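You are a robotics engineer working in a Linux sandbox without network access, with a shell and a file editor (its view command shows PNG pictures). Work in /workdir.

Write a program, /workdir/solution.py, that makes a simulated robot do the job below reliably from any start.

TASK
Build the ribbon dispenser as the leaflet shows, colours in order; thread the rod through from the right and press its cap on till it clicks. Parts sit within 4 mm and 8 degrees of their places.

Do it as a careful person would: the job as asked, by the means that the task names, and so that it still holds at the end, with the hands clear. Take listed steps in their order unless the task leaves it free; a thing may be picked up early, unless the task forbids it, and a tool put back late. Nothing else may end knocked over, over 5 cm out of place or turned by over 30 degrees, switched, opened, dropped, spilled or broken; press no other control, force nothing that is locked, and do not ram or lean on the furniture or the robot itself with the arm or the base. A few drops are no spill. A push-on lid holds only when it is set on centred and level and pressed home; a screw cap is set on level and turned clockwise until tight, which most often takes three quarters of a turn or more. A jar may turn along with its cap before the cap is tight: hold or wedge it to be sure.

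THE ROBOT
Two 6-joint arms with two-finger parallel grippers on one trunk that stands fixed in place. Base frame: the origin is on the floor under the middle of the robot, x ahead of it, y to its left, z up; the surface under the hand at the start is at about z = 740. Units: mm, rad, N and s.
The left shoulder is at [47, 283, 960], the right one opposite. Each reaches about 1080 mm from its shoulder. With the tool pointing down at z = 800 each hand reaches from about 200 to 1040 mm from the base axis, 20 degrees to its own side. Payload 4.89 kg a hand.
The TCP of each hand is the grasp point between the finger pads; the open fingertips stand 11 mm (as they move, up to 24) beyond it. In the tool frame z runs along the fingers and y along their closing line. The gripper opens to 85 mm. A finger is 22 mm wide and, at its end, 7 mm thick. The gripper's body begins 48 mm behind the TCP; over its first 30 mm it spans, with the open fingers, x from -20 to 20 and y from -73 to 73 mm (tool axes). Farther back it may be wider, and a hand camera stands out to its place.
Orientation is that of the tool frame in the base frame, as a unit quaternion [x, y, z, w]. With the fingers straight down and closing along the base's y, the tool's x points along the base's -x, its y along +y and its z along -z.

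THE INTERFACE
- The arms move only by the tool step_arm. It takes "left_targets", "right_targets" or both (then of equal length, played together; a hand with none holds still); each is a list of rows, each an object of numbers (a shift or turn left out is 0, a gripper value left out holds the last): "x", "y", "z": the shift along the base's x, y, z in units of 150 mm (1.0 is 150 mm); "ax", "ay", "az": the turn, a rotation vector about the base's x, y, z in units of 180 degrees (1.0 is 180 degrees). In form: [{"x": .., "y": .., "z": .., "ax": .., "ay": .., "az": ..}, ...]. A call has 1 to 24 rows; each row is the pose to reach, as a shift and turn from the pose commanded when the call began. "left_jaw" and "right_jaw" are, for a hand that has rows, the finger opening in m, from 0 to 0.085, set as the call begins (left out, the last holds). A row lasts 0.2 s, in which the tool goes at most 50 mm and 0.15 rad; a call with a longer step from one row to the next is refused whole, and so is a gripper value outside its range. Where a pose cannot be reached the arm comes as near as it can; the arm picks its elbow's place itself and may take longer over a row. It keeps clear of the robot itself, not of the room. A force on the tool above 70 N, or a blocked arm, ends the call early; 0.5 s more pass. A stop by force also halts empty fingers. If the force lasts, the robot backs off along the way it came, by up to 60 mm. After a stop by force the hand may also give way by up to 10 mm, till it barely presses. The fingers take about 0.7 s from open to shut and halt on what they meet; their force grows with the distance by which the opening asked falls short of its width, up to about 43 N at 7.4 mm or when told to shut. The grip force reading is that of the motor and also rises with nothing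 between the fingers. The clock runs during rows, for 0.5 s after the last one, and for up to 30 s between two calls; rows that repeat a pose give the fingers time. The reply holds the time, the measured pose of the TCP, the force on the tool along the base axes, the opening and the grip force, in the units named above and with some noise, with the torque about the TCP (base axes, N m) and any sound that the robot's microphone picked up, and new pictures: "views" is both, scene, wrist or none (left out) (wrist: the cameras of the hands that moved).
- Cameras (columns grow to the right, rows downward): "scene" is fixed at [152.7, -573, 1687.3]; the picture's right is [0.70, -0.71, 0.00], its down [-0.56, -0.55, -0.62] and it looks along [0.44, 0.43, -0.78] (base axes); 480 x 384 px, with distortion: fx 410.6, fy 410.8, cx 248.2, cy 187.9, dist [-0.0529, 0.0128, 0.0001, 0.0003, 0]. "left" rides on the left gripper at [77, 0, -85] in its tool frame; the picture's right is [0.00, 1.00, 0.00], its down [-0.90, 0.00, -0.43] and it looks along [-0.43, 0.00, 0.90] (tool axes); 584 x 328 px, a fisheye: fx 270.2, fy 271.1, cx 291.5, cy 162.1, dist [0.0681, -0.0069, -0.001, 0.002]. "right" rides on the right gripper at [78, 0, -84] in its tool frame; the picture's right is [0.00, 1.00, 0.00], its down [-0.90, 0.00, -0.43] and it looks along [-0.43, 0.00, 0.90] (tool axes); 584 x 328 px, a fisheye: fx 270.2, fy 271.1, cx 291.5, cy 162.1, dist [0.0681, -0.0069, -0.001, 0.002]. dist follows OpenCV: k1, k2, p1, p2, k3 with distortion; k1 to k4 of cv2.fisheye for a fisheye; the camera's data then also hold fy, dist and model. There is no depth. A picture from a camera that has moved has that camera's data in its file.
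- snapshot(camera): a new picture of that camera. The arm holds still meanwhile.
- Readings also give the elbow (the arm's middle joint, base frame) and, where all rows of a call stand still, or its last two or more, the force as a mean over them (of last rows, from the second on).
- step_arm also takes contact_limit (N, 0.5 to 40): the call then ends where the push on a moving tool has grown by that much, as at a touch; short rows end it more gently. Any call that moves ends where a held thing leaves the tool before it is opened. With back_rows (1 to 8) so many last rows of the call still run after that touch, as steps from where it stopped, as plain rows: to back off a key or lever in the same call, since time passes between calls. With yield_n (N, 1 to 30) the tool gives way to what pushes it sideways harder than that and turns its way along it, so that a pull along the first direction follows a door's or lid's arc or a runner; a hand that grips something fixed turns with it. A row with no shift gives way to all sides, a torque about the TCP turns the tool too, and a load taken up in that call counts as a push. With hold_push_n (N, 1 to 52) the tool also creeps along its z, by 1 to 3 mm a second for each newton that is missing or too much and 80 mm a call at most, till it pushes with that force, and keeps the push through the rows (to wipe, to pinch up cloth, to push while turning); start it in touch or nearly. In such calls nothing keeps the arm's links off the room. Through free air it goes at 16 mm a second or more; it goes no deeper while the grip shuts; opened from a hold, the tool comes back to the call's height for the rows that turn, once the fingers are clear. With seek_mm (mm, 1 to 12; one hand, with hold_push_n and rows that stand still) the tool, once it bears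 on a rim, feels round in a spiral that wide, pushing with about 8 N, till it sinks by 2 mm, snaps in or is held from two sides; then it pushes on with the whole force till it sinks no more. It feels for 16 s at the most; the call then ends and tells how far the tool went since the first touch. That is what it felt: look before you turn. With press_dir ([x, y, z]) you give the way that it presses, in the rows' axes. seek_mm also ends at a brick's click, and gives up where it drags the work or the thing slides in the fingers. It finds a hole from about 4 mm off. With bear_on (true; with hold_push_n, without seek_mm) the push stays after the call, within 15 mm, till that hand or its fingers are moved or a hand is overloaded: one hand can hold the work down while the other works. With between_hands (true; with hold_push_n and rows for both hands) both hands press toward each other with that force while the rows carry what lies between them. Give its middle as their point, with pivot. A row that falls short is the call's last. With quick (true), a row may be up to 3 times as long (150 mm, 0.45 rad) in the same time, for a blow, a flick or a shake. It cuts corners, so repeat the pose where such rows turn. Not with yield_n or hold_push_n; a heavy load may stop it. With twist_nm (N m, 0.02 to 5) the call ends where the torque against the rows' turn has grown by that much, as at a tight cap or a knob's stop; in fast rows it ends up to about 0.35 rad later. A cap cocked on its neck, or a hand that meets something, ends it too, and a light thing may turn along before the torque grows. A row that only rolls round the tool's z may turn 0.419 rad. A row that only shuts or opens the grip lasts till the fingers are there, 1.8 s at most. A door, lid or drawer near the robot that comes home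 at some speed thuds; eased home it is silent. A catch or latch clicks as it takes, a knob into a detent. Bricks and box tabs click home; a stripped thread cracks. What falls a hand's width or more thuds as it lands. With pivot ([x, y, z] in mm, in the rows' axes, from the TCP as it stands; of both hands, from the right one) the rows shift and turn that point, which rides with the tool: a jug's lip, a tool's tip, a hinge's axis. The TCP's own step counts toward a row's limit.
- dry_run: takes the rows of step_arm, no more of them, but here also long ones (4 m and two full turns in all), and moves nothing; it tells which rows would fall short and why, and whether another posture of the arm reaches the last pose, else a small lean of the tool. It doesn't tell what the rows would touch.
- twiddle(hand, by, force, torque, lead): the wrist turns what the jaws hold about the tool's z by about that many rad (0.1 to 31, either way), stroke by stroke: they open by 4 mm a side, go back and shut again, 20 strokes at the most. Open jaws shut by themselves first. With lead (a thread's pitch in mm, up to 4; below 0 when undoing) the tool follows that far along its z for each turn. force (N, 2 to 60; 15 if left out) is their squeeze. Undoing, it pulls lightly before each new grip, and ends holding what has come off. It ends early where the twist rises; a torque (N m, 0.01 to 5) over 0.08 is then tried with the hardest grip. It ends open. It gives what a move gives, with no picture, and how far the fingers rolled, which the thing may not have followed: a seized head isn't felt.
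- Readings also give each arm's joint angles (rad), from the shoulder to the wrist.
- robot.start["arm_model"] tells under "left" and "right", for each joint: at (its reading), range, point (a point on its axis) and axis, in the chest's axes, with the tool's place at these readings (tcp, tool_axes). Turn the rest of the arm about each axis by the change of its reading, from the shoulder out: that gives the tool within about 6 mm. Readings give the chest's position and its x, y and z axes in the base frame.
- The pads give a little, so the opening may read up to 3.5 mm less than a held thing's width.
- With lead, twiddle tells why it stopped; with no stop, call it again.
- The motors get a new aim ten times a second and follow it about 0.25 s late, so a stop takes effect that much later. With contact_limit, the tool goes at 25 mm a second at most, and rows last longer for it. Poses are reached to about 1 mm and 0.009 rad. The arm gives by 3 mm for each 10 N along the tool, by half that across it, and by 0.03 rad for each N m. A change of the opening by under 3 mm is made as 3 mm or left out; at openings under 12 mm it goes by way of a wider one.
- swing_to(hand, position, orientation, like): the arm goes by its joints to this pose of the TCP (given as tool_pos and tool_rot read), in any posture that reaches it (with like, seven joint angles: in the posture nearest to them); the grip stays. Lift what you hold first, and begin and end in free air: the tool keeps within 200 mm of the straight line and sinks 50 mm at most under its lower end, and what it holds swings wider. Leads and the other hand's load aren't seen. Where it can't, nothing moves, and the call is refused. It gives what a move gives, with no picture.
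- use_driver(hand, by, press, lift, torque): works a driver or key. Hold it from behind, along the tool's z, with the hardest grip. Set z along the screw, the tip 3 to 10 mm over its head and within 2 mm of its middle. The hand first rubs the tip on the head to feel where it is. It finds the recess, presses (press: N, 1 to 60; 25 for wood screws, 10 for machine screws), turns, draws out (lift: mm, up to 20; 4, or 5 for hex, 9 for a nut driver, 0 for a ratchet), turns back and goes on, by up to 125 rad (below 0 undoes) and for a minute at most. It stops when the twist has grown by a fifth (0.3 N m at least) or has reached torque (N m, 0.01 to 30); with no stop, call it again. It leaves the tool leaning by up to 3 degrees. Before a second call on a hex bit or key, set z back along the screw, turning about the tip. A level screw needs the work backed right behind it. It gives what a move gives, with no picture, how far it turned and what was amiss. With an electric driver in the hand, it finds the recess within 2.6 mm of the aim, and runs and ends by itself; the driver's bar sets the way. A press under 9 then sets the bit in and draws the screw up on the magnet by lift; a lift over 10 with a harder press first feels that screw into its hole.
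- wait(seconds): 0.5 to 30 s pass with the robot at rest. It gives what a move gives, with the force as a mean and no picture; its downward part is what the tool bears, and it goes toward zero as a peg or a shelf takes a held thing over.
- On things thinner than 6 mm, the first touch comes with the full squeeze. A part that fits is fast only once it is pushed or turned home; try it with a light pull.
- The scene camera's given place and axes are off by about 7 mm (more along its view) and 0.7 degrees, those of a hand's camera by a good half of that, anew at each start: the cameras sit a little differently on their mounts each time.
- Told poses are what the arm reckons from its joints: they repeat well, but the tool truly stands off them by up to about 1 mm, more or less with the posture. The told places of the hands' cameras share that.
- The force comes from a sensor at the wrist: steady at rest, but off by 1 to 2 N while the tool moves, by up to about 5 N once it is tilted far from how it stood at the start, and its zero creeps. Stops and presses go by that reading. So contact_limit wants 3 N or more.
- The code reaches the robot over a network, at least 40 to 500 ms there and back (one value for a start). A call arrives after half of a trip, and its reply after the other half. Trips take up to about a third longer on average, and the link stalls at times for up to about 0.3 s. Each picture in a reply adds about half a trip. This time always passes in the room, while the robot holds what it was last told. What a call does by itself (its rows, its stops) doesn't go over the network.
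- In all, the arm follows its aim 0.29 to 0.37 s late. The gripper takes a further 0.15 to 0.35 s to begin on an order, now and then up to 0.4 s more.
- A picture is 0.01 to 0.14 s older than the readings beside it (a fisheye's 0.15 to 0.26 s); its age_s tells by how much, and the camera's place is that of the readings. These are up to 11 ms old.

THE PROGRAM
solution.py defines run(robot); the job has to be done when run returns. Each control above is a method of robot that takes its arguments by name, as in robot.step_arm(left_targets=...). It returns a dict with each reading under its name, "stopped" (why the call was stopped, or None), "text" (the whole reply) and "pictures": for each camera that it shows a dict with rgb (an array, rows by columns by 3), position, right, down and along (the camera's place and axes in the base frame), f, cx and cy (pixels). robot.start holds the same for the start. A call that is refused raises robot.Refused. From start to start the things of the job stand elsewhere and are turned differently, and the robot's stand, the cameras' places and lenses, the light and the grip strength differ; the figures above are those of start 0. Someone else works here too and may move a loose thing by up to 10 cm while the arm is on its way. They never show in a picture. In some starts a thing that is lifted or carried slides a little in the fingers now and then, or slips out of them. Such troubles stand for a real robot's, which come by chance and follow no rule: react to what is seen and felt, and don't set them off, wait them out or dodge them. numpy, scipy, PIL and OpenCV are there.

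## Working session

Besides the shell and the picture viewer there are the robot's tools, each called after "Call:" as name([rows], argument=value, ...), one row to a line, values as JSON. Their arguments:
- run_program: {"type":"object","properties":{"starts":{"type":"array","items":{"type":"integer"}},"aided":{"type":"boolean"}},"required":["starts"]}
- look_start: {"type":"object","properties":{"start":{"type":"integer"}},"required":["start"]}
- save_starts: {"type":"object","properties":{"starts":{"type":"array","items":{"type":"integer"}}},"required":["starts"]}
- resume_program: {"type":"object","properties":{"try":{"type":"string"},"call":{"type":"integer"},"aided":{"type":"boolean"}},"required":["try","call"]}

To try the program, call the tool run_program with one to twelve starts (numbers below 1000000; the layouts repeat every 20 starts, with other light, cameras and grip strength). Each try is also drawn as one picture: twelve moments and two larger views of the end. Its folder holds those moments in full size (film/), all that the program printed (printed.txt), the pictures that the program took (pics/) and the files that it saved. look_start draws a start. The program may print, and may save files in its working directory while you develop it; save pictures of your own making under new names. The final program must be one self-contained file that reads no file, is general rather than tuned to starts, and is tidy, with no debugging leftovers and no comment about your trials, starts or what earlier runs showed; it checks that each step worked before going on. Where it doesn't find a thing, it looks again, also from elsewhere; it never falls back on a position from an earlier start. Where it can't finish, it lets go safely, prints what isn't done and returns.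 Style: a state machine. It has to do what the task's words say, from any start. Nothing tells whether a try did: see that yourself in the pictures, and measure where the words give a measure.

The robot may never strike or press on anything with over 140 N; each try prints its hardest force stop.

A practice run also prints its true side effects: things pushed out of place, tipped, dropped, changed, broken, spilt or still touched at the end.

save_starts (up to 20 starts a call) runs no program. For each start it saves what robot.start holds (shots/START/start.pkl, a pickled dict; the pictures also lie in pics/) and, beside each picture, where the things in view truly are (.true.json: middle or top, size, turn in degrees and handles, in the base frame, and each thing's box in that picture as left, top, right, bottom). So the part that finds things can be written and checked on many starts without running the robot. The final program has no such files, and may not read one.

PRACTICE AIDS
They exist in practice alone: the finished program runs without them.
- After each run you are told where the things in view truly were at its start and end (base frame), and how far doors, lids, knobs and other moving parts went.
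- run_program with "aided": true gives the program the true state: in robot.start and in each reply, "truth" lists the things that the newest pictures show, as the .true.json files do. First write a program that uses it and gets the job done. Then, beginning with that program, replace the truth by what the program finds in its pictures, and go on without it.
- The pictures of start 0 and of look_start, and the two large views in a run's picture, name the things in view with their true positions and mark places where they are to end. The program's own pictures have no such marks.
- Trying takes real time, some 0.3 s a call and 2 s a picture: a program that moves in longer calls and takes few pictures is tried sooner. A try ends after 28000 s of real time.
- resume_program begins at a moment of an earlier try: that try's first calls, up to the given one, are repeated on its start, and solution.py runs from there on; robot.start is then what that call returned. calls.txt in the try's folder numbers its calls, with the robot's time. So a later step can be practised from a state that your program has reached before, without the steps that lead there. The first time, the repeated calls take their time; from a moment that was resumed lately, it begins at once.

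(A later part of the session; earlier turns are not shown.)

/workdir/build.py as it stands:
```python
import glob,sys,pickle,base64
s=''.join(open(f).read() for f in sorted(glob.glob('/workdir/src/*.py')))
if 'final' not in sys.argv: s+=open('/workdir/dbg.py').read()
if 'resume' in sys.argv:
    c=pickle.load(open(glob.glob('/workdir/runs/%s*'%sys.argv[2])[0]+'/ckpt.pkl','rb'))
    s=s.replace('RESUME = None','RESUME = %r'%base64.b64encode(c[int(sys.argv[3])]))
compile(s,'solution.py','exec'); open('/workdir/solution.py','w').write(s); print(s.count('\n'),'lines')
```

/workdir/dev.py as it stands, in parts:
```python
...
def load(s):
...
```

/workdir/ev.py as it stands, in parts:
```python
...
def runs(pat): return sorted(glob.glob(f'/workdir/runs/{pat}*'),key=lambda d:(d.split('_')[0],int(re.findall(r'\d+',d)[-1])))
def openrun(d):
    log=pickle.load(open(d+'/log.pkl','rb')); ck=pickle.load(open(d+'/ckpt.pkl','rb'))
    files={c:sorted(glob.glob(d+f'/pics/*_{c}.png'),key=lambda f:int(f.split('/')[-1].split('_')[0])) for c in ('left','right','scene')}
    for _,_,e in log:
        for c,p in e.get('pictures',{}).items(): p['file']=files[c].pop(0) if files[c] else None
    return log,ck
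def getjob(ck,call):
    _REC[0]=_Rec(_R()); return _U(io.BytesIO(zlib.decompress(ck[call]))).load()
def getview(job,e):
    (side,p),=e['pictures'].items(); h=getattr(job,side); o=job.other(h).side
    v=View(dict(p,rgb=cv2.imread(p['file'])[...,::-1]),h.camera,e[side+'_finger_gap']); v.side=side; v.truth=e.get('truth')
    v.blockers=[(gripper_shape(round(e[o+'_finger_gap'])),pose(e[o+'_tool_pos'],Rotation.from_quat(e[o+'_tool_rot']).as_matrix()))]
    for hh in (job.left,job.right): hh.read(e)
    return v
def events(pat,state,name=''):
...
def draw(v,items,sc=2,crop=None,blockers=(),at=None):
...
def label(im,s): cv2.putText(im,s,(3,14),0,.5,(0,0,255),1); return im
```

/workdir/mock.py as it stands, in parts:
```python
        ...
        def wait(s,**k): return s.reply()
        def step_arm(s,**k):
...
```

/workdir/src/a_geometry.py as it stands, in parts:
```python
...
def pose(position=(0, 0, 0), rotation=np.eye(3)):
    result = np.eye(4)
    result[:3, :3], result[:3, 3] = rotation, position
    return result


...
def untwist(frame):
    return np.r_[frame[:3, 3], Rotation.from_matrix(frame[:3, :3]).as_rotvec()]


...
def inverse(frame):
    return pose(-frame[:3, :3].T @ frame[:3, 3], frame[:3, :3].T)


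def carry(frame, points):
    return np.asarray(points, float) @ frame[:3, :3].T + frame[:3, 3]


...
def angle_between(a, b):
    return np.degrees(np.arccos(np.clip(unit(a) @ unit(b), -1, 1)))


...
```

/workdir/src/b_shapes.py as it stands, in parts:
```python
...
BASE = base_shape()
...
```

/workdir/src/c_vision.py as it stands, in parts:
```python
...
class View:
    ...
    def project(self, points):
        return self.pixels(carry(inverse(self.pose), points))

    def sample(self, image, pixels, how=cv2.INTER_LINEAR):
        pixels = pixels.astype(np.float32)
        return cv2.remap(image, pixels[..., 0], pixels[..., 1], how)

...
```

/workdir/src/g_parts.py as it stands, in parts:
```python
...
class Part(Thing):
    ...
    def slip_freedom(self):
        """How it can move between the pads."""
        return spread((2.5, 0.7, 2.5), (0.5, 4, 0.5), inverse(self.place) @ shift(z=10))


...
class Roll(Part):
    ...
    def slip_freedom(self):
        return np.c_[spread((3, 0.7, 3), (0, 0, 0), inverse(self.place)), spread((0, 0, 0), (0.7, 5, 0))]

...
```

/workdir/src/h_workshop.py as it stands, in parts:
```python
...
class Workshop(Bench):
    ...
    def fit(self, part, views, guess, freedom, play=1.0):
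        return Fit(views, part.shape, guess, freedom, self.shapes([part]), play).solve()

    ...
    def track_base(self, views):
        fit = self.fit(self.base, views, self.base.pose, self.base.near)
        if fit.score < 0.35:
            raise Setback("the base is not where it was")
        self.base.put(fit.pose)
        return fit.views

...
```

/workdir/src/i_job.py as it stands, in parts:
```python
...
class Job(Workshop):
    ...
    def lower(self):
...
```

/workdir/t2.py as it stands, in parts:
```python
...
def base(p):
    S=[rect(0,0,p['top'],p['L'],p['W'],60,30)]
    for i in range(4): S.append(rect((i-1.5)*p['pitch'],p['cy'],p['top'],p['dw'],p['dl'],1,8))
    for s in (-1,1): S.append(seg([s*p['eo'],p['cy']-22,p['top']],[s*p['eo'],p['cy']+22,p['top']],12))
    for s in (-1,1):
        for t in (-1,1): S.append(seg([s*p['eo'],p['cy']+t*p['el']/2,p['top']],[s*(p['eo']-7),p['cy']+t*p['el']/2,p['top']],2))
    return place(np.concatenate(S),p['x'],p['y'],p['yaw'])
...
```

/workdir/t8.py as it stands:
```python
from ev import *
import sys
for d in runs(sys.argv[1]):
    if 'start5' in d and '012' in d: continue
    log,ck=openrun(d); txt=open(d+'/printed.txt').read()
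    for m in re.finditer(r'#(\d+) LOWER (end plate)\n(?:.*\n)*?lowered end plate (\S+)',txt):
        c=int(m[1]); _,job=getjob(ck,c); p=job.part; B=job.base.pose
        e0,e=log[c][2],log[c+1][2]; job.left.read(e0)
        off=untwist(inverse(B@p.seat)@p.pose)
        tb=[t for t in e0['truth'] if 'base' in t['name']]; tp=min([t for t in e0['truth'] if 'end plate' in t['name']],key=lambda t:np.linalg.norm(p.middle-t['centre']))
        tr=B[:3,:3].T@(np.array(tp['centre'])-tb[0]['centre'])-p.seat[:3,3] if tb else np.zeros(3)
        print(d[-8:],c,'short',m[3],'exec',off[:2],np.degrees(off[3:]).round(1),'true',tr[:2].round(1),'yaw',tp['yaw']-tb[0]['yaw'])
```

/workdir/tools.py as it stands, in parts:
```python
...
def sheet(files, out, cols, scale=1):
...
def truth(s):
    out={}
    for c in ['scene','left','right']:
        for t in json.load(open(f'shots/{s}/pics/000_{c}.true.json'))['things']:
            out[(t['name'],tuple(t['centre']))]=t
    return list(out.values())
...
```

```bash
cd /workdir && ls shots shots/0 shots/0/pics 2>/dev/null | head -50; cat tools.py; python - <<'E'
import json,glob
f=sorted(glob.glob('shots/0/pics/*.true.json'))
for x in f[:3]:
    print(x); 
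    for t in json.load(open(x)) if isinstance(json.load(open(x)),list) else json.load(open(x)).get('things',[]): 
        if 'leaf' in str(t).lower() or 'instr' in str(t).lower(): print(t)
E
```

```text
shots:
0
1
10
11
12
13
14
15
16
17
18
19
2
3
4
5
6
7
8
9

shots/0:
pics
start.pkl

shots/0/pics:
000_left.json
000_left.png
000_left.true.json
000_right.json
000_right.png
000_right.true.json
000_scene.json
000_scene.png
000_scene.true.json
import numpy as np, cv2, json, pickle
from PIL import Image
def sheet(files, out, cols, scale=1):
    ims=[np.array(Image.open(f).convert('RGB')) if isinstance(f,str) else f for f in files]
    ims=[cv2.resize(i,None,fx=scale,fy=scale,interpolation=cv2.INTER_CUBIC if scale>=1 else cv2.INTER_AREA) for i in ims]
    h=max(i.shape[0] for i in ims); w=max(i.shape[1] for i in ims)
    rows=(len(ims)+cols-1)//cols
    S=np.zeros((rows*h,cols*w,3),np.uint8)
    for k,i in enumerate(ims):
        S[k//cols*h:k//cols*h+i.shape[0],k%cols*w:k%cols*w+i.shape[1]]=i
    Image.fromarray(S).save(out)
def truth(s):
    out={}
    for c in ['scene','left','right']:
        for t in json.load(open(f'shots/{s}/pics/000_{c}.true.json'))['things']:
            out[(t['name'],tuple(t['centre']))]=t
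    return list(out.values())
def P(run,name):
    d=pickle.load(open(f'runs/{run}/{name}.pkl','rb')); return list(d['pictures'].values())[0]
def scatter(S,ix,xl,yl,W=800,H=700):
    im=np.full((H,W,3),255,np.uint8)
    cols=[(0,0,0),(230,120,0),(0,0,255),(0,200,200),(150,150,150),(0,160,0),(255,0,0),(200,200,0),(160,0,200),(110,60,0),(255,100,200),(100,200,100),(0,80,120),(255,160,120)]
    def f(x,y): return int((x-xl[0])/(xl[1]-xl[0])*W),int(H-(y-yl[0])/(yl[1]-yl[0])*H)
    for x in np.arange(-3,3,.2):
        cv2.line(im,f(x,-9),f(x,9),(225,225,225)); cv2.line(im,f(-9,x),f(9,x),(225,225,225))
        cv2.putText(im,'%.1f'%x,(f(x,0)[0],H-4),0,.35,(0,0,0)); cv2.putText(im,'%.1f'%x,(2,f(0,x)[1]),0,.35,(0,0,0))
    for i,(k,x) in enumerate(S.items()):
        for p in x: cv2.circle(im,f(*ix(p)),2,cols[i%14],-1)
        cv2.putText(im,k,(W-130,15+i*15),0,.45,cols[i%14])
    return im
shots/0/pics/000_left.true.json
shots/0/pics/000_right.true.json
shots/0/pics/000_scene.true.json
```

```bash
cd /workdir && python - <<'E'
from tools import *
for t in truth(0): print({k:v for k,v in t.items() if k in('name','centre','yaw','size','box')})
E
ls runs/012_start1/pics | head -30; ls runs/012_start1
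```

```text
{'name': 'dispenser base', 'centre': [592.0, -64.0, 758.0], 'size': [210.0, 110.0, 36.0], 'yaw': -110.0, 'box': [409, 5, 542, 132]}
{'name': 'end plate', 'centre': [632.0, 324.0, 776.0], 'size': [8.0, 50.0, 63.0], 'yaw': -94.0, 'box': [598, 105, 621, 134]}
{'name': 'end plate', 'centre': [627.0, 263.0, 776.0], 'size': [8.0, 50.0, 63.0], 'yaw': -94.0, 'box': [581, 99, 610, 131]}
{'name': 'plywood divider', 'centre': [712.0, 318.0, 773.0], 'size': [4.0, 40.0, 58.0], 'yaw': -94.0, 'box': [585, 140, 605, 163]}
{'name': 'plywood divider', 'centre': [707.0, 264.0, 773.0], 'size': [4.0, 40.0, 58.0], 'yaw': -94.0, 'box': [574, 138, 595, 161]}
{'name': 'plywood divider', 'centre': [703.0, 210.0, 773.0], 'size': [4.0, 40.0, 58.0], 'yaw': -94.0, 'box': [562, 135, 583, 159]}
{'name': 'plywood divider', 'centre': [699.0, 156.0, 773.0], 'size': [4.0, 40.0, 58.0], 'yaw': -94.0, 'box': [546, 131, 569, 157]}
{'name': 'taped ribbon roll', 'centre': [703.0, -273.0, 763.0], 'size': [57.0, 57.0, 25.0], 'yaw': 11.0, 'box': [338, 118, 379, 156]}
{'name': 'taped ribbon roll', 'centre': [546.0, -296.0, 766.0], 'size': [57.0, 57.0, 25.0], 'yaw': -168.0, 'box': [328, 6, 376, 52]}
{'name': 'taped ribbon roll', 'centre': [439.0, -217.0, 759.0], 'size': [57.0, 57.0, 25.0], 'yaw': 5.0, 'box': [381, -68, 435, -15]}
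{'name': 'taped ribbon roll', 'centre': [556.0, -377.0, 766.0], 'size': [57.0, 57.0, 25.0], 'yaw': 170.0, 'box': [268, 13, 312, 57]}
{'name': 'taped ribbon roll', 'centre': [662.0, -538.0, 752.0], 'size': [57.0, 57.0, 25.0], 'yaw': -49.0, 'box': [166, 90, 207, 131]}
{'name': 'headed rod', 'centre': [463.0, -363.0, 768.0], 'size': [22.0, 22.0, 202.0], 'yaw': -92.0, 'box': [221, -38, 381, -19]}
{'name': 'ribbon guide', 'centre': [508.0, 196.0, 767.0], 'size': [196.0, 16.0, 26.0], 'yaw': 86.0, 'box': [553, 32, 615, 71]}
{'name': 'rod cap', 'centre': [642.0, 215.0, 764.0], 'size': [22.0, 22.0, 20.0], 'yaw': 139.0, 'box': [571, 112, 584, 126]}
{'name': 'ribbon board', 'centre': [565.0, -358.0, 755.0], 'size': [230.0, 260.0, 30.0], 'yaw': -88.0, 'box': [203, -50, 404, 133]}
000_left.json
000_left.png
000_right.json
000_right.png
000_scene.json
000_scene.png
004_left.json
004_left.png
005_right.json
005_right.png
012_left.json
012_left.png
013_right.json
013_right.png
017_left.json
017_left.png
020_left.json
020_left.png
023_left.json
023_left.png
027_right.json
027_right.png
029_right.json
029_right.png
032_right.json
032_right.png
037_left.json
037_left.png
039_left.json
039_left.png
calls.txt
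ckpt.pkl
film
film.png
log.pkl
pics
printed.txt
solution.py
```

```bash
cd /workdir && python build.py && cat > t9.py <<'E'
from ev import *
import sys
ims=[]
for d in runs(sys.argv[1]):
    log,ck=openrun(d); _,job=getjob(ck,min(ck)); L=job.leaflet.pose
    u,v=np.meshgrid(np.linspace(-212,212,636),np.linspace(1,0,450))
    P=carry(L,np.dstack([u,135*v,268*v]))
    best=None
    for _,_,e in log[1:]:
        if not e.get('pictures'): continue
        (side,p),=e['pictures'].items()
        c=np.array(p['position']); m=P[225,318]
        a=angle_between(np.array(p['along']),m-c)
        if best is None or a+0.05*np.linalg.norm(m-c)<best[0]: best=(a+0.05*np.linalg.norm(m-c),e)
    vw=getview(job,best[1]); im=vw.sample(vw.rgb,vw.project(P),cv2.INTER_CUBIC).clip(0,255).astype(np.uint8)
    ims.append(label(np.ascontiguousarray(im),d[-8:]))
sheet(ims,'v/a.png',4,0.7)
E
python t9.py 012
```

```text
1624 lines
```

View /workdir/v/a.png

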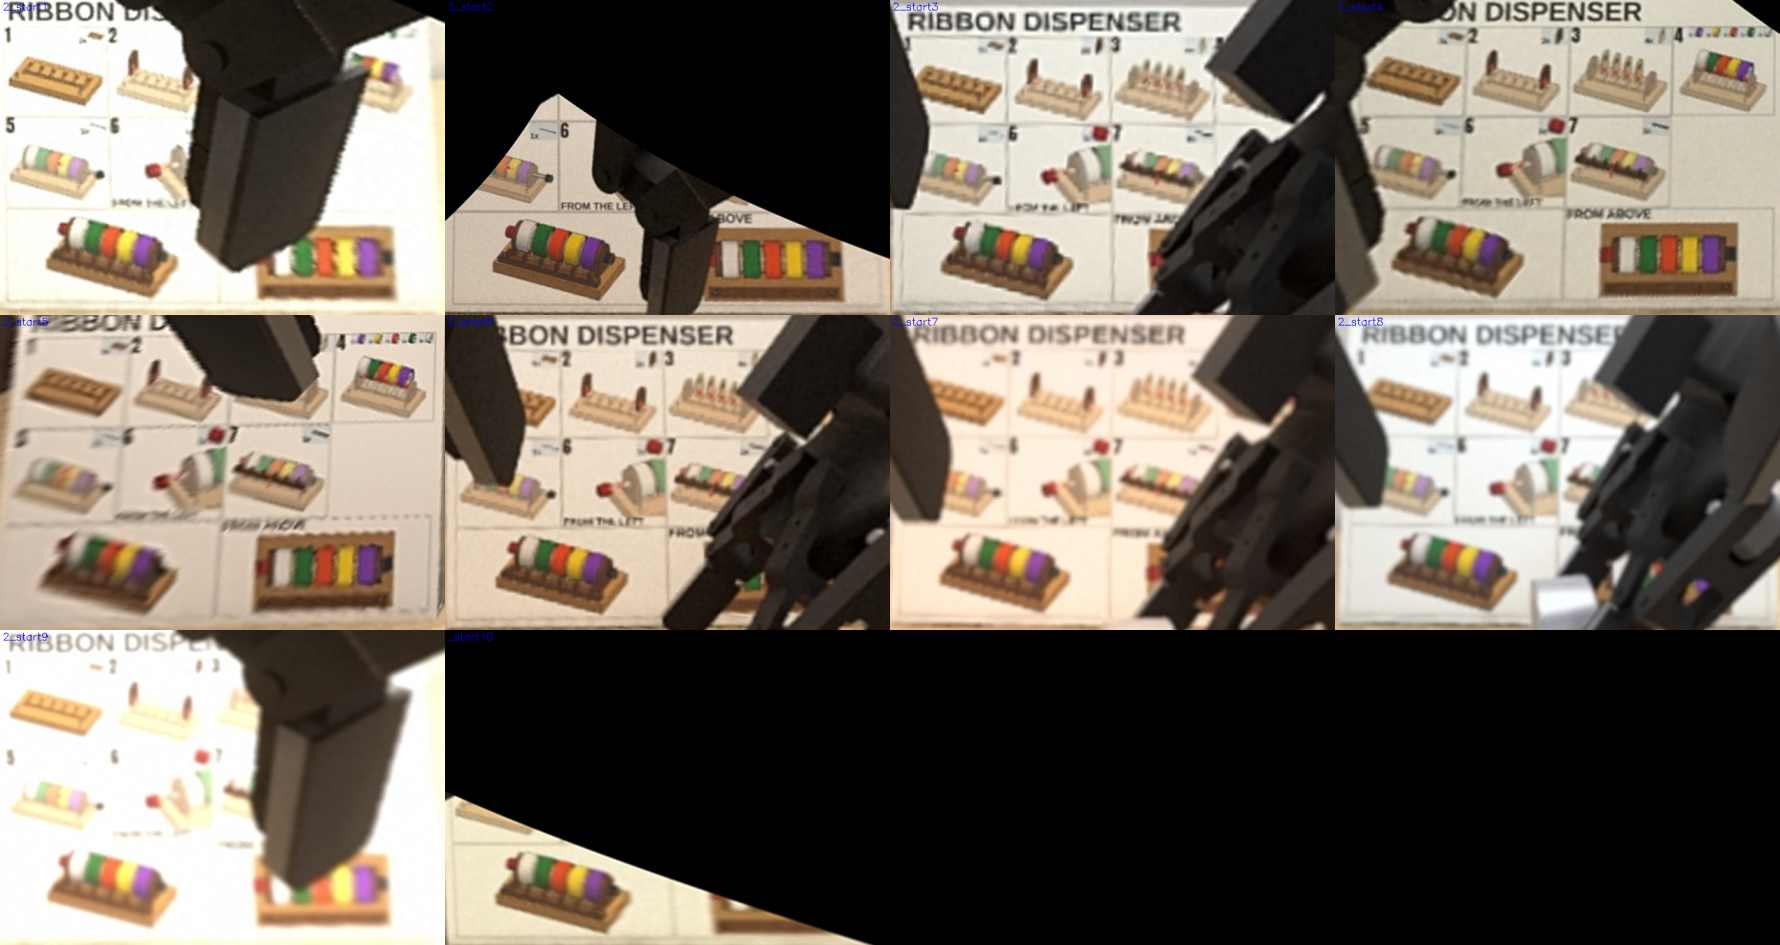

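```bash
cd /workdir; for s in 1 2 9 10; do echo == $s; grep -n "LOWER\|lowered end" runs/012_start$s/printed.txt | cut -c1-150 | head -12; done; python t8.py 012; grep -n "" runs/012_start1/calls.txt | sed -n 60,75p | cut -c1-200
```

```text
== 1
21:#57 LOWER end plate
22:lowered end plate 9.0 [-0.3  1.4  0.3] [-0.14, -0.11, 0.01]
23:LOWER: the end plate does not go in
29:#65 LOWER end plate
30:lowered end plate 10.4 [-0.5  0.6  1.3] [-0.08, -0.06, -0.01]
31:LOWER: the end plate does not go in
37:#73 LOWER end plate
38:lowered end plate 9.1 [-0.8  1.8  1.1] [-0.12, -0.18, 0.0]
39:LOWER: the end plate does not go in
== 2
21:#57 LOWER end plate
22:lowered end plate 8.8 [-0.2  0.2  0.3] [0.02, 0.03, 0.0]
23:LOWER: the end plate does not go in
29:#65 LOWER end plate
30:lowered end plate 0.0 [-0.6  0.8  6. ] [0.03, 0.15, 0.02]
45:#83 LOWER end plate
46:lowered end plate 9.6 [0.5 0.  0.6] [0.05, 0.08, 0.02]
47:LOWER: the end plate does not go in
53:#91 LOWER end plate
54:lowered end plate 9.9 [ 0.8 -0.3  0.9] [0.04, 0.07, 0.01]
55:LOWER: the end plate does not go in
61:#99 LOWER end plate
== 9
21:#56 LOWER end plate
22:lowered end plate 8.8 [0.3 0.2 0.6] [0.03, 0.14, 0.01]
23:LOWER: the end plate does not go in
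29:#64 LOWER end plate
30:lowered end plate 10.1 [ 0.7 -0.1  0.9] [-0.06, 0.13, 0.02]
31:LOWER: the end plate does not go in
37:#72 LOWER end plate
38:lowered end plate 9.4 [0.7 0.  1. ] [0.04, 0.08, 0.02]
39:LOWER: the end plate does not go in
== 10
21:#56 LOWER end plate
22:lowered end plate 10.1 [-0.5 -0.4  1.9] [0.05, -0.05, 0.02]
23:LOWER: the end plate does not go in
29:#64 LOWER end plate
30:lowered end plate 10.0 [-0.3 -0.1  1.6] [-0.04, -0.02, 0.02]
31:LOWER: the end plate does not go in
37:#72 LOWER end plate
38:lowered end plate 9.4 [-0.1  0.1  1.3] [-0.01, -0.01, 0.01]
39:LOWER: the end plate does not go in
2_start1 57 short 9.0 exec [0.3  0.11] [0.2 0.1 0.1] true [ 1.  -1.8] yaw 0.0
2_start1 65 short 10.4 exec [0.43 0.28] [ 0.3 -0.1 -0.3] true [ 1.  -1.5] yaw -1.0
2_start1 73 short 9.1 exec [ 0.34 -0.18] [-0.3 -0.1 -0. ] true [ 1.  -1.7] yaw 0.0
2_start2 57 short 8.8 exec [0.19 0.33] [ 0.4 -0.  -0.1] true [ 1. -0.] yaw 0.0
2_start2 65 short 0.0 exec [ 0.58 -0.27] [ 0.1 -0.   0.2] true [1.  0.1] yaw 0.0
2_start2 83 short 9.6 exec [-0.    0.13] [ 0.1 -0.  -0.1] true [-0.   0.7] yaw -1.0
2_start2 91 short 9.9 exec [ 0.93 -0.14] [0.  0.1 0.2] true [ 1.  -0.3] yaw -1.0
2_start2 99 short 9.1 exec [-0.12  0.31] [ 0.2 -0.1  0. ] true [-0.  -0.3] yaw -1.0
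2_start3 59 short 0.2 exec [-0.1   0.42] [ 0.4  0.1 -0. ] true [ 0.  -0.2] yaw 0.0
2_start3 78 short 0.6 exec [-0.07 -0.11] [-0.2  0.2  0.2] true [0.  0.3] yaw 0.0
2_start6 57 short 0.2 exec [0.33 0.46] [0.2 0.1 0.1] true [ 1. -0.] yaw 0.0
2_start6 75 short 0.4 exec [ 0.42 -0.19] [-0.2 -0.5  0.3] true [ 1.  -1.4] yaw -1.0
2_start7 57 short 0.4 exec [-0.18  0.04] [-0.2  0.  -0. ] true [ 0.  -0.3] yaw 0.0
2_start7 75 short 0.5 exec [-0.03 -0.  ] [0.2 0.2 0.3] true [0.  0.1] yaw 0.0
2_start8 42 short 9.4 exec [-0.16  1.01] [ 0.4 -0.  -0.2] true [0.1 0.5] yaw 0.0
2_start8 50 short -0.2 exec [0.07 0.24] [-0.4 -0.   0.2] true [ 0.  -0.3] yaw 0.0
2_start8 68 short 0.5 exec [0.04 0.03] [-0.1  0.   0.2] true [-0.  -1.1] yaw 0.0
2_start9 56 short 8.8 exec [-0.11  0.85] [ 0.2 -0.   0.1] true [1.  0.3] yaw 0.0
2_start9 64 short 10.1 exec [0.87 0.39] [-0.1 -0.1 -0.1] true [2.  0.2] yaw 0.0
2_start9 72 short 9.4 exec [0.41 0.61] [-0.  -0.1  0. ] true [2.  0.2] yaw 0.0
_start10 56 short 10.1 exec [0.1  0.37] [ 0.1  0.1 -0. ] true [2.  0.3] yaw -1.0
_start10 64 short 10.0 exec [0.59 0.34] [0.1 0.2 0.4] true [2.  0.4] yaw -1.0
_start10 72 short 9.4 exec [ 0.58 -0.19] [-0.1 -0.4  0.3] true [2.  0.4] yaw -1.0
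60:60 169.8 s step_arm
61:61 170.9 s step_arm
62:62 172.2 s step_arm
63:63 173.6 s step_arm
64:64 175.4 s step_arm
65:65 177.9 s step_arm
66:66 179.9 s step_arm
67:67 181.4 s step_arm
68:68 182.5 s step_arm
69:69 183.6 s step_arm
70:70 184.9 s step_arm
71:71 186.3 s step_arm
72:72 188.1 s step_arm
73:73 190.6 s step_arm
74:74 192.7 s step_arm
75:75 194.4 s step_arm
```

```bash
cd /workdir && sed -n 1,32p runs/012_start10/printed.txt | cut -c1-150; cat > t10.py <<'E'
from ev import *
import sys
ims=[]
for r in ('012_start10','012_start9'):
  for d,c,job,views in events(r,'LINE_UP','end plate'):
    part=job.part
    vs=job.track_base(views)
    f=job.fit(part,vs,part.pose,part.slip_freedom(),0.2)
    print(d,c,f.score,untwist(inverse(part.pose)@f.pose)[:3], [np.r_[untwist(v.slack)[:3],np.degrees(untwist(v.slack)[3:])] for v in vs])
    for v in vs:
        ims.append(label(draw(v,[(part.shape,f.pose),(BASE,job.base.pose)],4,(900,600),at=(f.pose[:3,3]+carry(job.base.pose,part.mouth))/2),d+v.side))
    break
sheet(ims,'v/a.png',2)
E
python t10.py
```

```text
#0 SURVEY 
#25 LOCATE base
     f0 #29 base v2 sc 0.78 n827 d[-0.8, 0.9, 0.0] r[0.0, 0.0, -0.2] err [-0.3, -0.7, 0.0] tilt 0 dyaw -0.2
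     f1 #29 base v2 sc 0.58 n825 d[0.8, 15.1, 0.0] r[0.0, 0.0, -0.2] err [-0.3, -0.7, 0.0] tilt 0 dyaw -0.2
#29 TAKE base
     f2 #31 base v3 sc 0.77 n1215 d[-0.1, -0.1, 0.0] r[0.0, 0.0, 0.0] err [-0.3, -0.6, 0.0] tilt 0 dyaw -0.2
#34 MOVE_BASE base
#39 LOCATE base
     f3 #43 base v2 sc 0.78 n793 d[0.3, -0.1, 0.0] r[0.0, 0.0, -0.3] err [0.4, -1.0, 0.0] tilt 0 dyaw -0.3
     f4 #43 base v2 sc 0.57 n826 d[-0.3, 16.1, 0.0] r[0.0, 0.0, -0.3] err [0.4, -1.0, 0.0] tilt 0 dyaw -0.3
#43 LOCATE end plate
#43 TAKE end plate
     f5 #45 board v1 sc 0.93 n99 d[-0.4, 0.2, 0.0] r[0.0, 0.0, -0.1] err [0.9, -0.7, 0.0] tilt 0 dyaw 0.2
     f6 #45 plate v1 sc 0.85 n81 d[-0.6, -0.2, 0.0] r[0.0, 0.0, 0.0] err [0.4, -0.8, -0.2] tilt 0 dyaw 0.2
#48 LIFT end plate
drawn -0.1 [-0.8  0.  -1. ] 8.0
#50 CARRY end plate
#51 LINE_UP end plate
     f7 #54 base v2 sc 0.73 n744 d[0.3, 0.5, 0.0] r[0.0, 0.0, 0.1] err [0.9, -1.3, 0.0] tilt 0 dyaw -0.2
     f8 #54 plate v2 sc 0.90 n131 d[-0.0, -0.0, 0.0] r[-0.0, 0.3, 0.6] err [0.9, -0.0, -0.2] tilt 0 dyaw 0.2
#56 LOWER end plate
lowered end plate 10.1 [-0.5 -0.4  1.9] [0.05, -0.05, 0.02]
LOWER: the end plate does not go in
#58 RECOVER end plate
#58 CARRY end plate
#59 LINE_UP end plate
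     f9 #62 base v2 sc 0.72 n745 d[-0.1, -0.0, 0.0] r[0.0, 0.0, -0.1] err [0.9, -1.2, 0.0] tilt 0 dyaw -0.2
     f10 #62 plate v2 sc 0.87 n131 d[0.1, -0.4, -0.1] r[-0.0, 0.1, 0.3] err [0.4, -0.1, 0.0] tilt 0 dyaw 1.1
#64 LOWER end plate
lowered end plate 10.0 [-0.3 -0.1  1.6] [-0.04, -0.02, 0.02]
LOWER: the end plate does not go in
#66 RECOVER end plate
012_start10 51 0.8859885872368269 [-0.01 -0.06 -0.05] [array([ 0.07,  0.19,  0.12, -0.01, -0.01,  0.02]), array([-0.17,  0.11, -0.11,  0.  ,  0.02, -0.01])]
012_start9 51 0.8388367899188934 [-0.46 -0.17 -0.53] [array([-0.34,  0.4 , -0.37, -0.01, -0.03, -0.03]), array([ 0.19, -0.5 ,  0.21,  0.09,  0.04,  0.02])]
```

View /workdir/v/a.png

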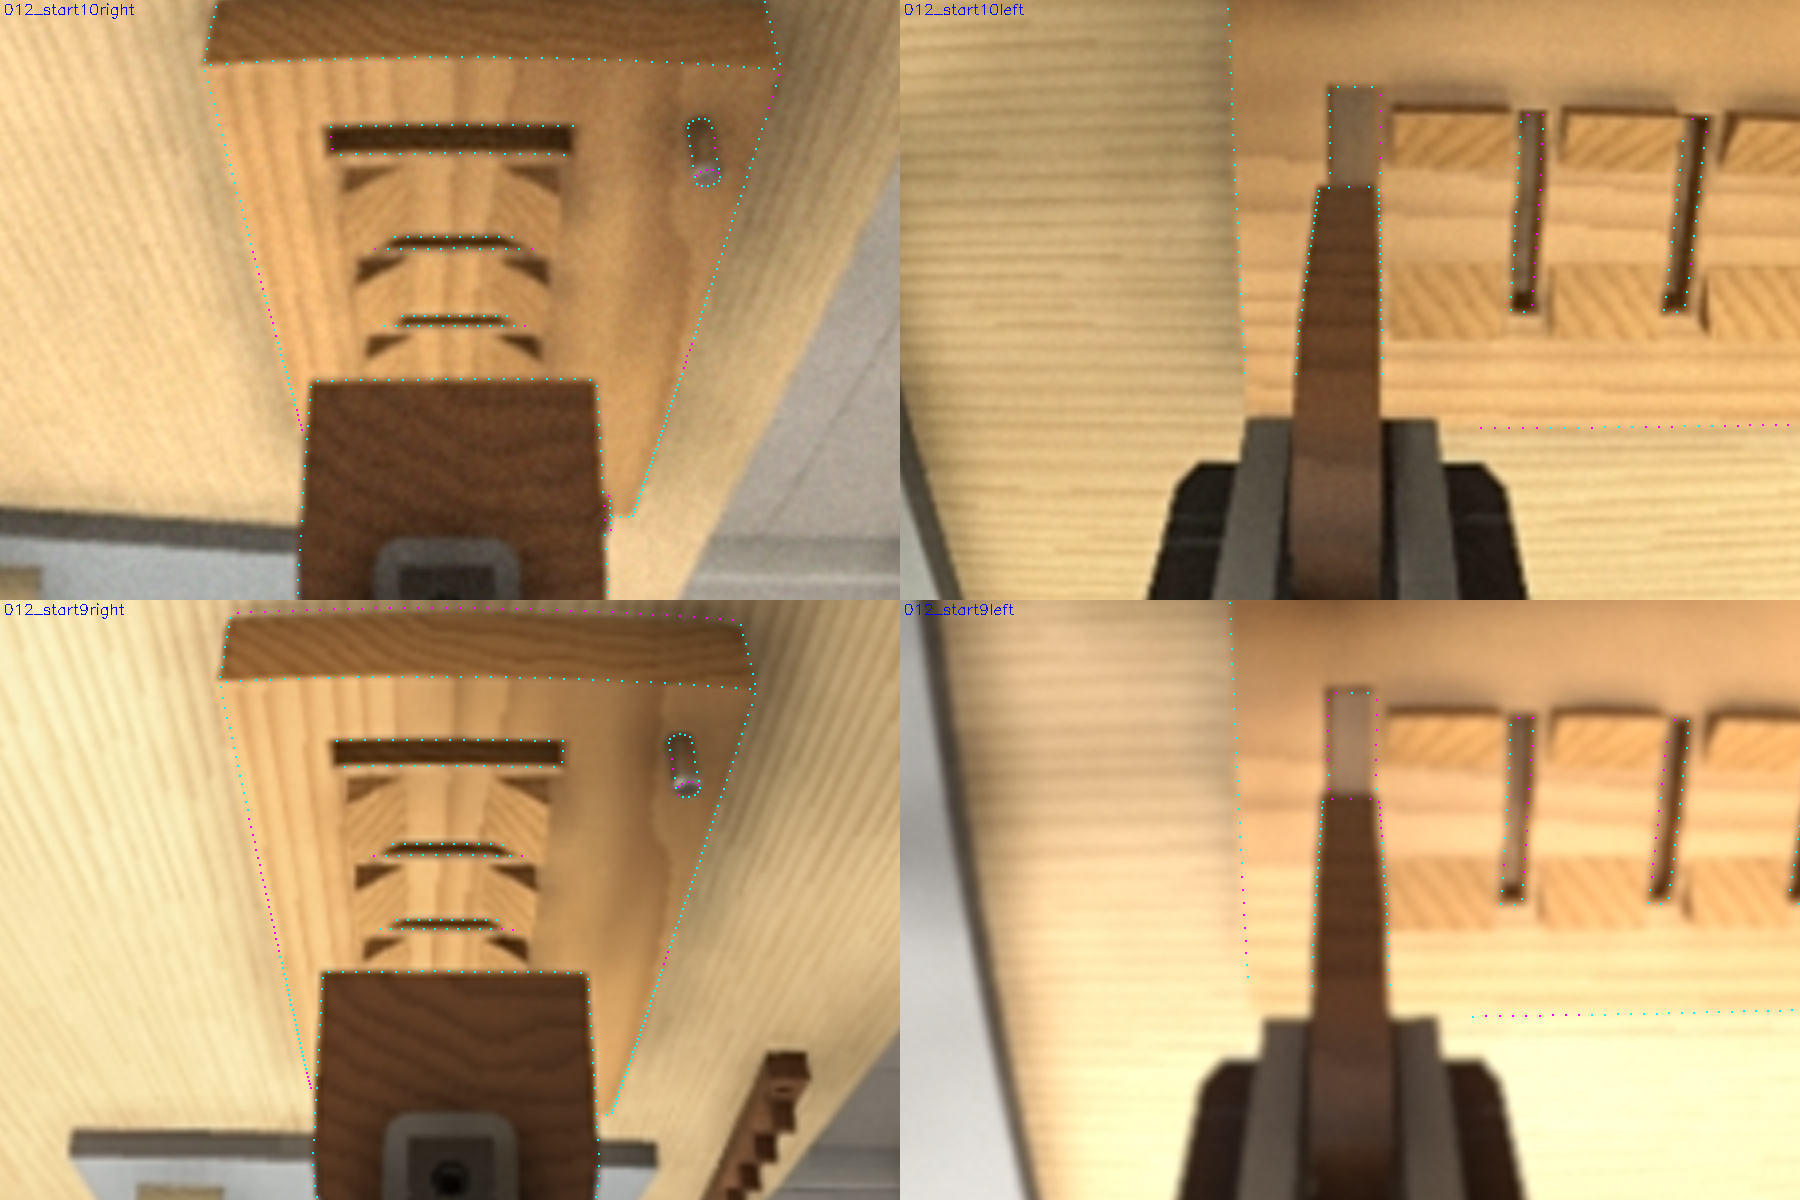

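```bash
cd /workdir && cat > solution.py <<'E'
import numpy as np
def run(robot):
    p0=np.array(robot.start['left_tool_pos'])
    r=robot.step_arm(left_targets=[{}]*3,hold_push_n=9,seek_mm=3,views='wrist')
    print(r['text'][:900]); print(np.array(r['left_tool_pos'])-p0, r['clock']-robot.start['clock'])
    for t in r['truth']:
        if t['name'] in('end plate','dispenser base'): print(t)
    r=robot.wait(seconds=1); print(r['left_contact_force'],r['left_wrist_torque'],np.array(r['left_tool_pos'])-p0)
E
```

```text
(no output)
```

Call:
resume_program(try="012_start10", call=57, aided=true)

```text
start 10: the program ran to its end; ended at 176 s after 2 calls; force stops 0; side effects: dispenser end1 is still touched; picture: runs/013_start10/film.png
truly, at the start (base frame, mm): dispenser base middle [764.0, -17.0, 758.0], turned -141.0 degrees; end plate middle [842.0, 336.0, 776.0], turned -101.0 degrees; end plate middle [831.0, 276.0, 776.0], turned -101.0 degrees; plywood divider middle [921.0, 321.0, 773.0], turned -101.0 degrees; plywood divider middle [911.0, 268.0, 773.0], turned -101.0 degrees; plywood divider middle [901.0, 215.0, 773.0], turned -101.0 degrees; plywood divider middle [891.0, 162.0, 773.0], turned -101.0 degrees; taped ribbon roll middle [852.0, -492.0, 752.0], turned -70.0 degrees; taped ribbon roll middle [748.0, -255.0, 766.0], turned 89.0 degrees; taped ribbon roll middle [881.0, -361.0, 766.0], turned 111.0 degrees; taped ribbon roll middle [758.0, -368.0, 766.0], turned -158.0 degrees; taped ribbon roll middle [890.0, -228.0, 766.0], turned 175.0 degrees; headed rod middle [676.0, -323.0, 768.0], turned -86.0 degrees; ribbon guide middle [963.0, 162.0, 753.0], turned -111.0 degrees; rod cap middle [770.0, 238.0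, 764.0], turned 106.0 degrees; ribbon board middle [778.0, -315.0, 755.0], turned -87.0 degrees
truly, at the end (base frame, mm): dispenser base middle [680.0, -9.0, 758.0], turned -90.0 degrees; end plate middle [842.0, 336.0, 776.0], turned -101.0 degrees; end plate middle [688.0, -91.0, 784.0], turned -90.0 degrees; plywood divider middle [921.0, 321.0, 773.0], turned -101.0 degrees; plywood divider middle [911.0, 268.0, 773.0], turned -101.0 degrees; plywood divider middle [901.0, 215.0, 773.0], turned -101.0 degrees; plywood divider middle [891.0, 162.0, 773.0], turned -101.0 degrees; taped ribbon roll middle [852.0, -492.0, 752.0], turned -70.0 degrees; taped ribbon roll middle [748.0, -255.0, 766.0], turned 89.0 degrees; taped ribbon roll middle [881.0, -361.0, 766.0], turned 111.0 degrees; taped ribbon roll middle [758.0, -368.0, 766.0], turned -158.0 degrees; taped ribbon roll middle [890.0, -228.0, 766.0], turned 175.0 degrees; headed rod middle [676.0, -323.0, 768.0], turned -86.0 degrees; ribbon guide middle [963.0, 162.0, 753.0], turned -111.0 degrees; rod cap middle [770.0, 238.0, 764.0], turned 106.0 degrees; ribbon board middle [778.0, -315.0, 755.0], turned -87.0 degrees
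clock: 174.4
left_tool_pos: [688.2, -91.1, 808.8]
left_tool_rot: [0.003, 1.0, -0.004, 0.002]
left_contact_force: [-0.1, -0.1, 1.2]
left_mean force: [0.19, -0.01, 6.75]
left_wrist_torque: [0.01, -0.03, 0.01]
left_finger_gap: 8.0
left_finger_force: 42.8
left_joint angles: [0.515, 0.93, 0.0, 1.072, 2.009, 1.566, 0.51]
left_elbow: [352.8, 245.8, 1213.8]
right_tool_pos: [687.8, -147.1, 920.9]
right_tool_rot: [-0.651, 0.656, 0.269, 0.271]
right_contact_force: [-1.3, -0.5, 0.4]
right_mean force: [-1.34, -0.44, 0.52]
right_wrist_torque: [-0.01, -0.12, -0.17]
right_finger_gap: 85.2
right_finger_force: 0.0
right_joint angles: [-0.051, 0.508, 0.0, 1.705, 2.169, 0.787, -1.632]
right_elbow: [267.0, -424.1, 1330.9]
left joints allow a turn about the tool's z of: [3.491, -2.443]
the left tool went since the first touch: [-0.5, 2.0, -10.0]
chest position: [0.1, -0.1, 959.9]
chest axes: [[1.0, 0.0, 0.0],
[ -0.7   2.  -10. ] 6.400000000000006
{'name': 'dispenser base', 'centre': [680.0, -9.0, 758.0], 'size': [210.0, 110.0, 36.0], 'yaw': -90.0, 'tilt': 0, 'foot_top_z': [740.0, 776.0]}
{'name': 'end plate', 'centre': [842.0, 336.0, 776.0], 'size': [8.0, 50.0, 63.0], 'yaw': -101.0, 'tilt': 0, 'foot_top_z': [744.0, 807.0]}
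{'name': 'end plate', 'centre': [688.0, -91.0, 784.0], 'size': [8.0, 50.0, 63.0], 'yaw': -90.0, 'tilt': 0, 'foot_top_z': [752.0, 815.0]}
[-0.2, 0.0, 0.3] [0.02, -0.01, 0.01] [ -0.7   1.9 -10. ]
```

```bash
cd /workdir; python build.py; grep -n -A12 "THREAD" runs/011_start0/printed.txt | cut -c1-130 | tail -5;  sed -n '/LOCATE cap/,$p' runs/011_start0/printed.txt | cut -c1-150 | grep -v '^ *\.*$'; python - <<'E'
from ev import *
log,ck=openrun(runs('011_start0')[0])
for i,(n,kw,e) in enumerate(log):
    if 'heard' in e.get('text',''):
        for j in range(i-2,i+4):
            e=log[j][2]; print(j,log[j][1].get('contact_limit'),e['left_tool_pos'],e['left_contact_force'],e['right_tool_pos'],e['right_contact_force'],e.get('heard'),str(e['stopped'])[:100])
for t in [e for _,_,e in log if e.get('truth')][-1]['truth']: print(t['name'],t['centre'],t['yaw'],t['tilt'])
E
```

```text
1624 lines
187-rod 51 0.3 [ 2.1 -2.8  1.3] [0.2, 0.3, 0.26]
188-rod 34 -0.1 [ 0.7 -2.8  0.8] [0.24, 0.11, 0.17]
189-rod 17 -0.2 [ 1.4 -2.6  0.8] [0.23, 0.18, 0.21]
190-rod 0 0.0 [ 0.8 -3.3  1.8] [0.17, 0.2, 0.22]
191-#287 LOCATE cap
#287 LOCATE cap
     f72 #291 cap v2 sc 0.85 n78 d[0.9, 1.1, -2.2] r[0.0, 0.0, 0.0] err [0.9, 0.1, -2.2] tilt 0
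#291 TAKE cap
     f73 #293 cap v3 sc 0.83 n112 d[0.1, -0.0, -0.1] r[0.0, 0.0, 0.0] err [1.0, 0.0, -2.3] tilt 0
#296 CARRY cap
drawn 0.8 [ 0.2  0.7 -0.9] 21.6
#299 LINE_UP cap
     f74 #301 base v2 sc 0.71 n434 d[-0.5, -0.7, 0.0] r[0.0, 0.0, -0.1] err [-0.7, 0.4, -0.0] tilt 0 dyaw -0.0
     f75 #301 cap v2 sc 0.80 n25 d[1.2, -0.0, 1.6] r[-0.0, 2.7, -0.0] err [0.3, 0.1, -0.8] tilt 90
#303 PRESS cap
   #305 stopped in row 6 (left hand): the force on the tool changed by as much as was asked; the commanded pose now lies on the row's line, as far alo
cap -2.5 clock: 719.7
left_tool_pos: [636.4, 36.6, 805.9]
left_tool_rot: [-0.515, 0.735, -0.253, -0.361]
left_contact_force: [1.1, -2.1, 1.9]
left_wrist_torque: [0.15, 0.13, -0.14]
left_finger_gap: 21.6
left_finger_force: 42.8
left_joint angles: [0.106, 0.763, 0.0, 1.62, 2.084, 0.695, 1.19]
left_elbow: [350.8, 381.9, 1266.8]
right_tool_pos: [560.5, -171.9, 804.2]
right_tool_rot: [-0.547, 0.785, 0.169, 0.238]
right_contact_force: [1.6, -1.9, 1.0]
right_wrist_torque: [0.2, 0.23, 0.27]
right_finger_gap: 22.1
right_finger_force: 42.8
right_joint angles: [-0.03, 0.461, 0.0, 2.248, 2.916, 1.012, -1.187]
right_elbow: [249.0, -417.9, 1341.1]
left joints allow a turn about the tool's z of: [4.189, -1.745]
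chest position: [0.0, 0.2, 960.1]
chest axes: [[1.0, 0.0, 0.0], [0.0, 1.0, 0.0], [0.0, 0.0, 1.0]]
heard: snap
stopped in row 6 (left hand): the force on the tool changed by as much as was asked; the commanded pose now lies on the row's line, as far along as th
cap -4.0 clock: 721.7
left_tool_pos: [635.7, 35.2, 806.2]
left_tool_rot: [-0.517, 0.735, -0.253, -0.358]
left_contact_force: [4.1, 5.8, 3.5]
left_wrist_torque: [0.28, 0.09, -0.16]
left_finger_gap: 21.6
left_finger_force: 42.7
left_joint angles: [0.11, 0.761, 0.0, 1.62, 2.091, 0.696, 1.197]
left_elbow: [350.0, 381.0, 1267.9]
right_tool_pos: [560.1, -173.2, 804.5]
right_tool_rot: [-0.547, 0.785, 0.168, 0.238]
right_contact_force: [0.2, -6.6, 1.6]
right_wrist_torque: [0.18, 0.23, 0.28]
right_finger_gap: 22.1
right_finger_force: 42.8
right_joint angles: [-0.031, 0.459, 0.0, 2.251, 2.915, 1.012, -1.19]
right_elbow: [248.1, -418.9, 1340.9]
left joints allow a turn about the tool's z of: [4.189, -1.745]
chest position: [0.0, 0.3, 960.1]
chest axes: [[1.0, 0.0, 0.0], [0.0, 1.0, -0.0001], [0.0, 0.0001, 1.0]]
cap -8.0 clock: 722.7
left_tool_pos: [635.7, 35.2, 806.1]
left_tool_rot: [-0.517, 0.735, -0.253, -0.358]
left_contact_force: [4.3, 6.1, 3.4]
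left_mean force: [3.99, 6.01, 3.45]
left_wrist_torque: [0.27, 0.1, -0.17]
left_finger_gap: 21.6
left_finger_force: 42.9
left_joint angles: [0.11, 0.761, 0.0, 1.621, 2.093, 0.698, 1.199]
left_elbow: [350.0, 381.0, 1267.9]
right_tool_pos: [560.1, -173.2, 804.5]
right_tool_rot: [-0.547, 0.785, 0.167, 0.237]
right_contact_force: [0.2, -6.4, 1.7]
right_mean force: [0.31, -6.41, 1.69]
right_wrist_torque: [0.14, 0.25, 0.29]
right_finger_gap: 22.1
right_finger_force: 42.7
right_joint angles: [-0.031, 0.459, 0.0, 2.251, 2.915, 1.012, -1.19]
right_elbow: [248.1, -418.9, 1340.9]
left joints allow a turn about the tool's z of: [4.189, -1.745]
chest position: [0.0, 0.3, 960.1]
chest axes: [[1.0, 0.0, 0.0], [0.0, 1.0, -0.0001], [0.0, 0.0001, 1.0]]
#312 LOCATE guide
     f76 #316 guide v2 sc 0.70 n727 d[-1.2, -1.6, 0.4] r[-0.5, -0.3, 1.9] err [-0.2, 0.1, 0.4] tilt 0 dyaw -0.1
     f77 #316 guide v2 sc 0.44 n553 d[-0.8, -1.7, 3.4] r[1.7, 1.7, -0.4] err [8.7, 0.0, -9.1] tilt 0 dyaw -0.3
     f78 #316 guide v2 sc 0.36 n760 d[-0.8, -0.7, -2.5] r[2.1, -2.5, -2.0] err [-6.1, 0.7, -5.9] tilt 0 dyaw 0.4
#316 TAKE guide
     f79 #318 guide v3 sc 0.72 n1089 d[0.0, 0.2, -0.1] r[0.4, -0.1, -0.0] err [-0.1, 0.1, 0.3] tilt 0 dyaw -0.1
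#321 CARRY guide
drawn 0.5 [-0.5  0.2 -1.8] 36.0
#324 LINE_UP guide
     f80 #327 base v2 sc 0.68 n253 d[1.0, 0.1, 0.0] r[0.0, 0.0, 0.0] err [0.1, -0.6, -0.0] tilt 0 dyaw -0.0
     f81 #327 guide v2 sc 0.72 n482 d[0.3, -1.0, 0.1] r[-0.3, 0.1, 0.0] err [-0.2, -0.7, -0.3] tilt 1 dyaw 0.2
#329 LOWER guide
lowered guide 0.4 [-0.9 -0.1  1.7] [-0.02, -0.07, 0.14]
#330 RELEASE guide
#332 VERIFY guide
     f82 #334 base v2 sc 0.77 n294 d[0.1, 0.0, 0.0] r[0.0, 0.0, 0.1] err [0.1, -0.7, -0.0] tilt 0 dyaw 0.1
     f83 #334 guide v2 sc 0.66 n608 d[-0.4, 0.4, -0.1] r[2.5, -0.0, -0.2] err [-0.5, 0.1, -0.1] tilt 0 dyaw -0.1
#334 INSPECT 
END calls 336 real 653 cpu 85 clock 787.8
303 None [642.8, 55.3, 806.4] [1.0, -2.1, 1.5] [561.4, -169.5, 804.3] [1.3, -2.8, 1.5] None None
304 5 [637.5, 38.9, 805.8] [3.1, 2.1, 1.0] [560.8, -170.5, 804.5] [-0.8, -6.4, 1.1] None None
305 5 [636.4, 36.6, 805.9] [1.1, -2.1, 1.9] [560.5, -171.9, 804.2] [1.6, -1.9, 1.0] snap stopped in row 6 (left hand): the force on the tool changed by as much as was asked; the commanded p
306 15 [635.7, 35.2, 806.2] [4.1, 5.8, 3.5] [560.1, -173.2, 804.5] [0.2, -6.6, 1.6] None None
307 30 [635.7, 35.2, 806.1] [4.3, 6.1, 3.4] [560.1, -173.2, 804.5] [0.2, -6.4, 1.7] None None
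308 None [635.6, 35.2, 806.1] [3.4, 6.0, 3.4] [560.1, -173.2, 804.5] [0.3, -6.3, 1.5] None None
dispenser base [591.0, -64.0, 758.0] -110.0 0
end plate [626.0, 10.0, 784.0] -110.0 1
end plate [571.0, -144.0, 784.0] -110.0 0
plywood divider [583.0, -112.0, 781.0] -110.0 0
plywood divider [593.0, -82.0, 781.0] -110.0 0
plywood divider [604.0, -52.0, 781.0] -110.0 0
plywood divider [615.0, -22.0, 781.0] -110.0 0
taped ribbon roll [621.0, -7.0, 790.0] -20.0 90
taped ribbon roll [610.0, -37.0, 790.0] 160.0 90
taped ribbon roll [598.0, -67.0, 790.0] 160.0 90
taped ribbon roll [588.0, -97.0, 790.0] -20.0 90
taped ribbon roll [578.0, -127.0, 790.0] 160.0 90
headed rod [597.0, -70.0, 789.0] -128.0 90
ribbon guide [552.0, -50.0, 775.0] 70.0 0
rod cap [631.0, 23.0, 790.0] 160.0 90
ribbon board [565.0, -358.0, 755.0] -88.0 0
```

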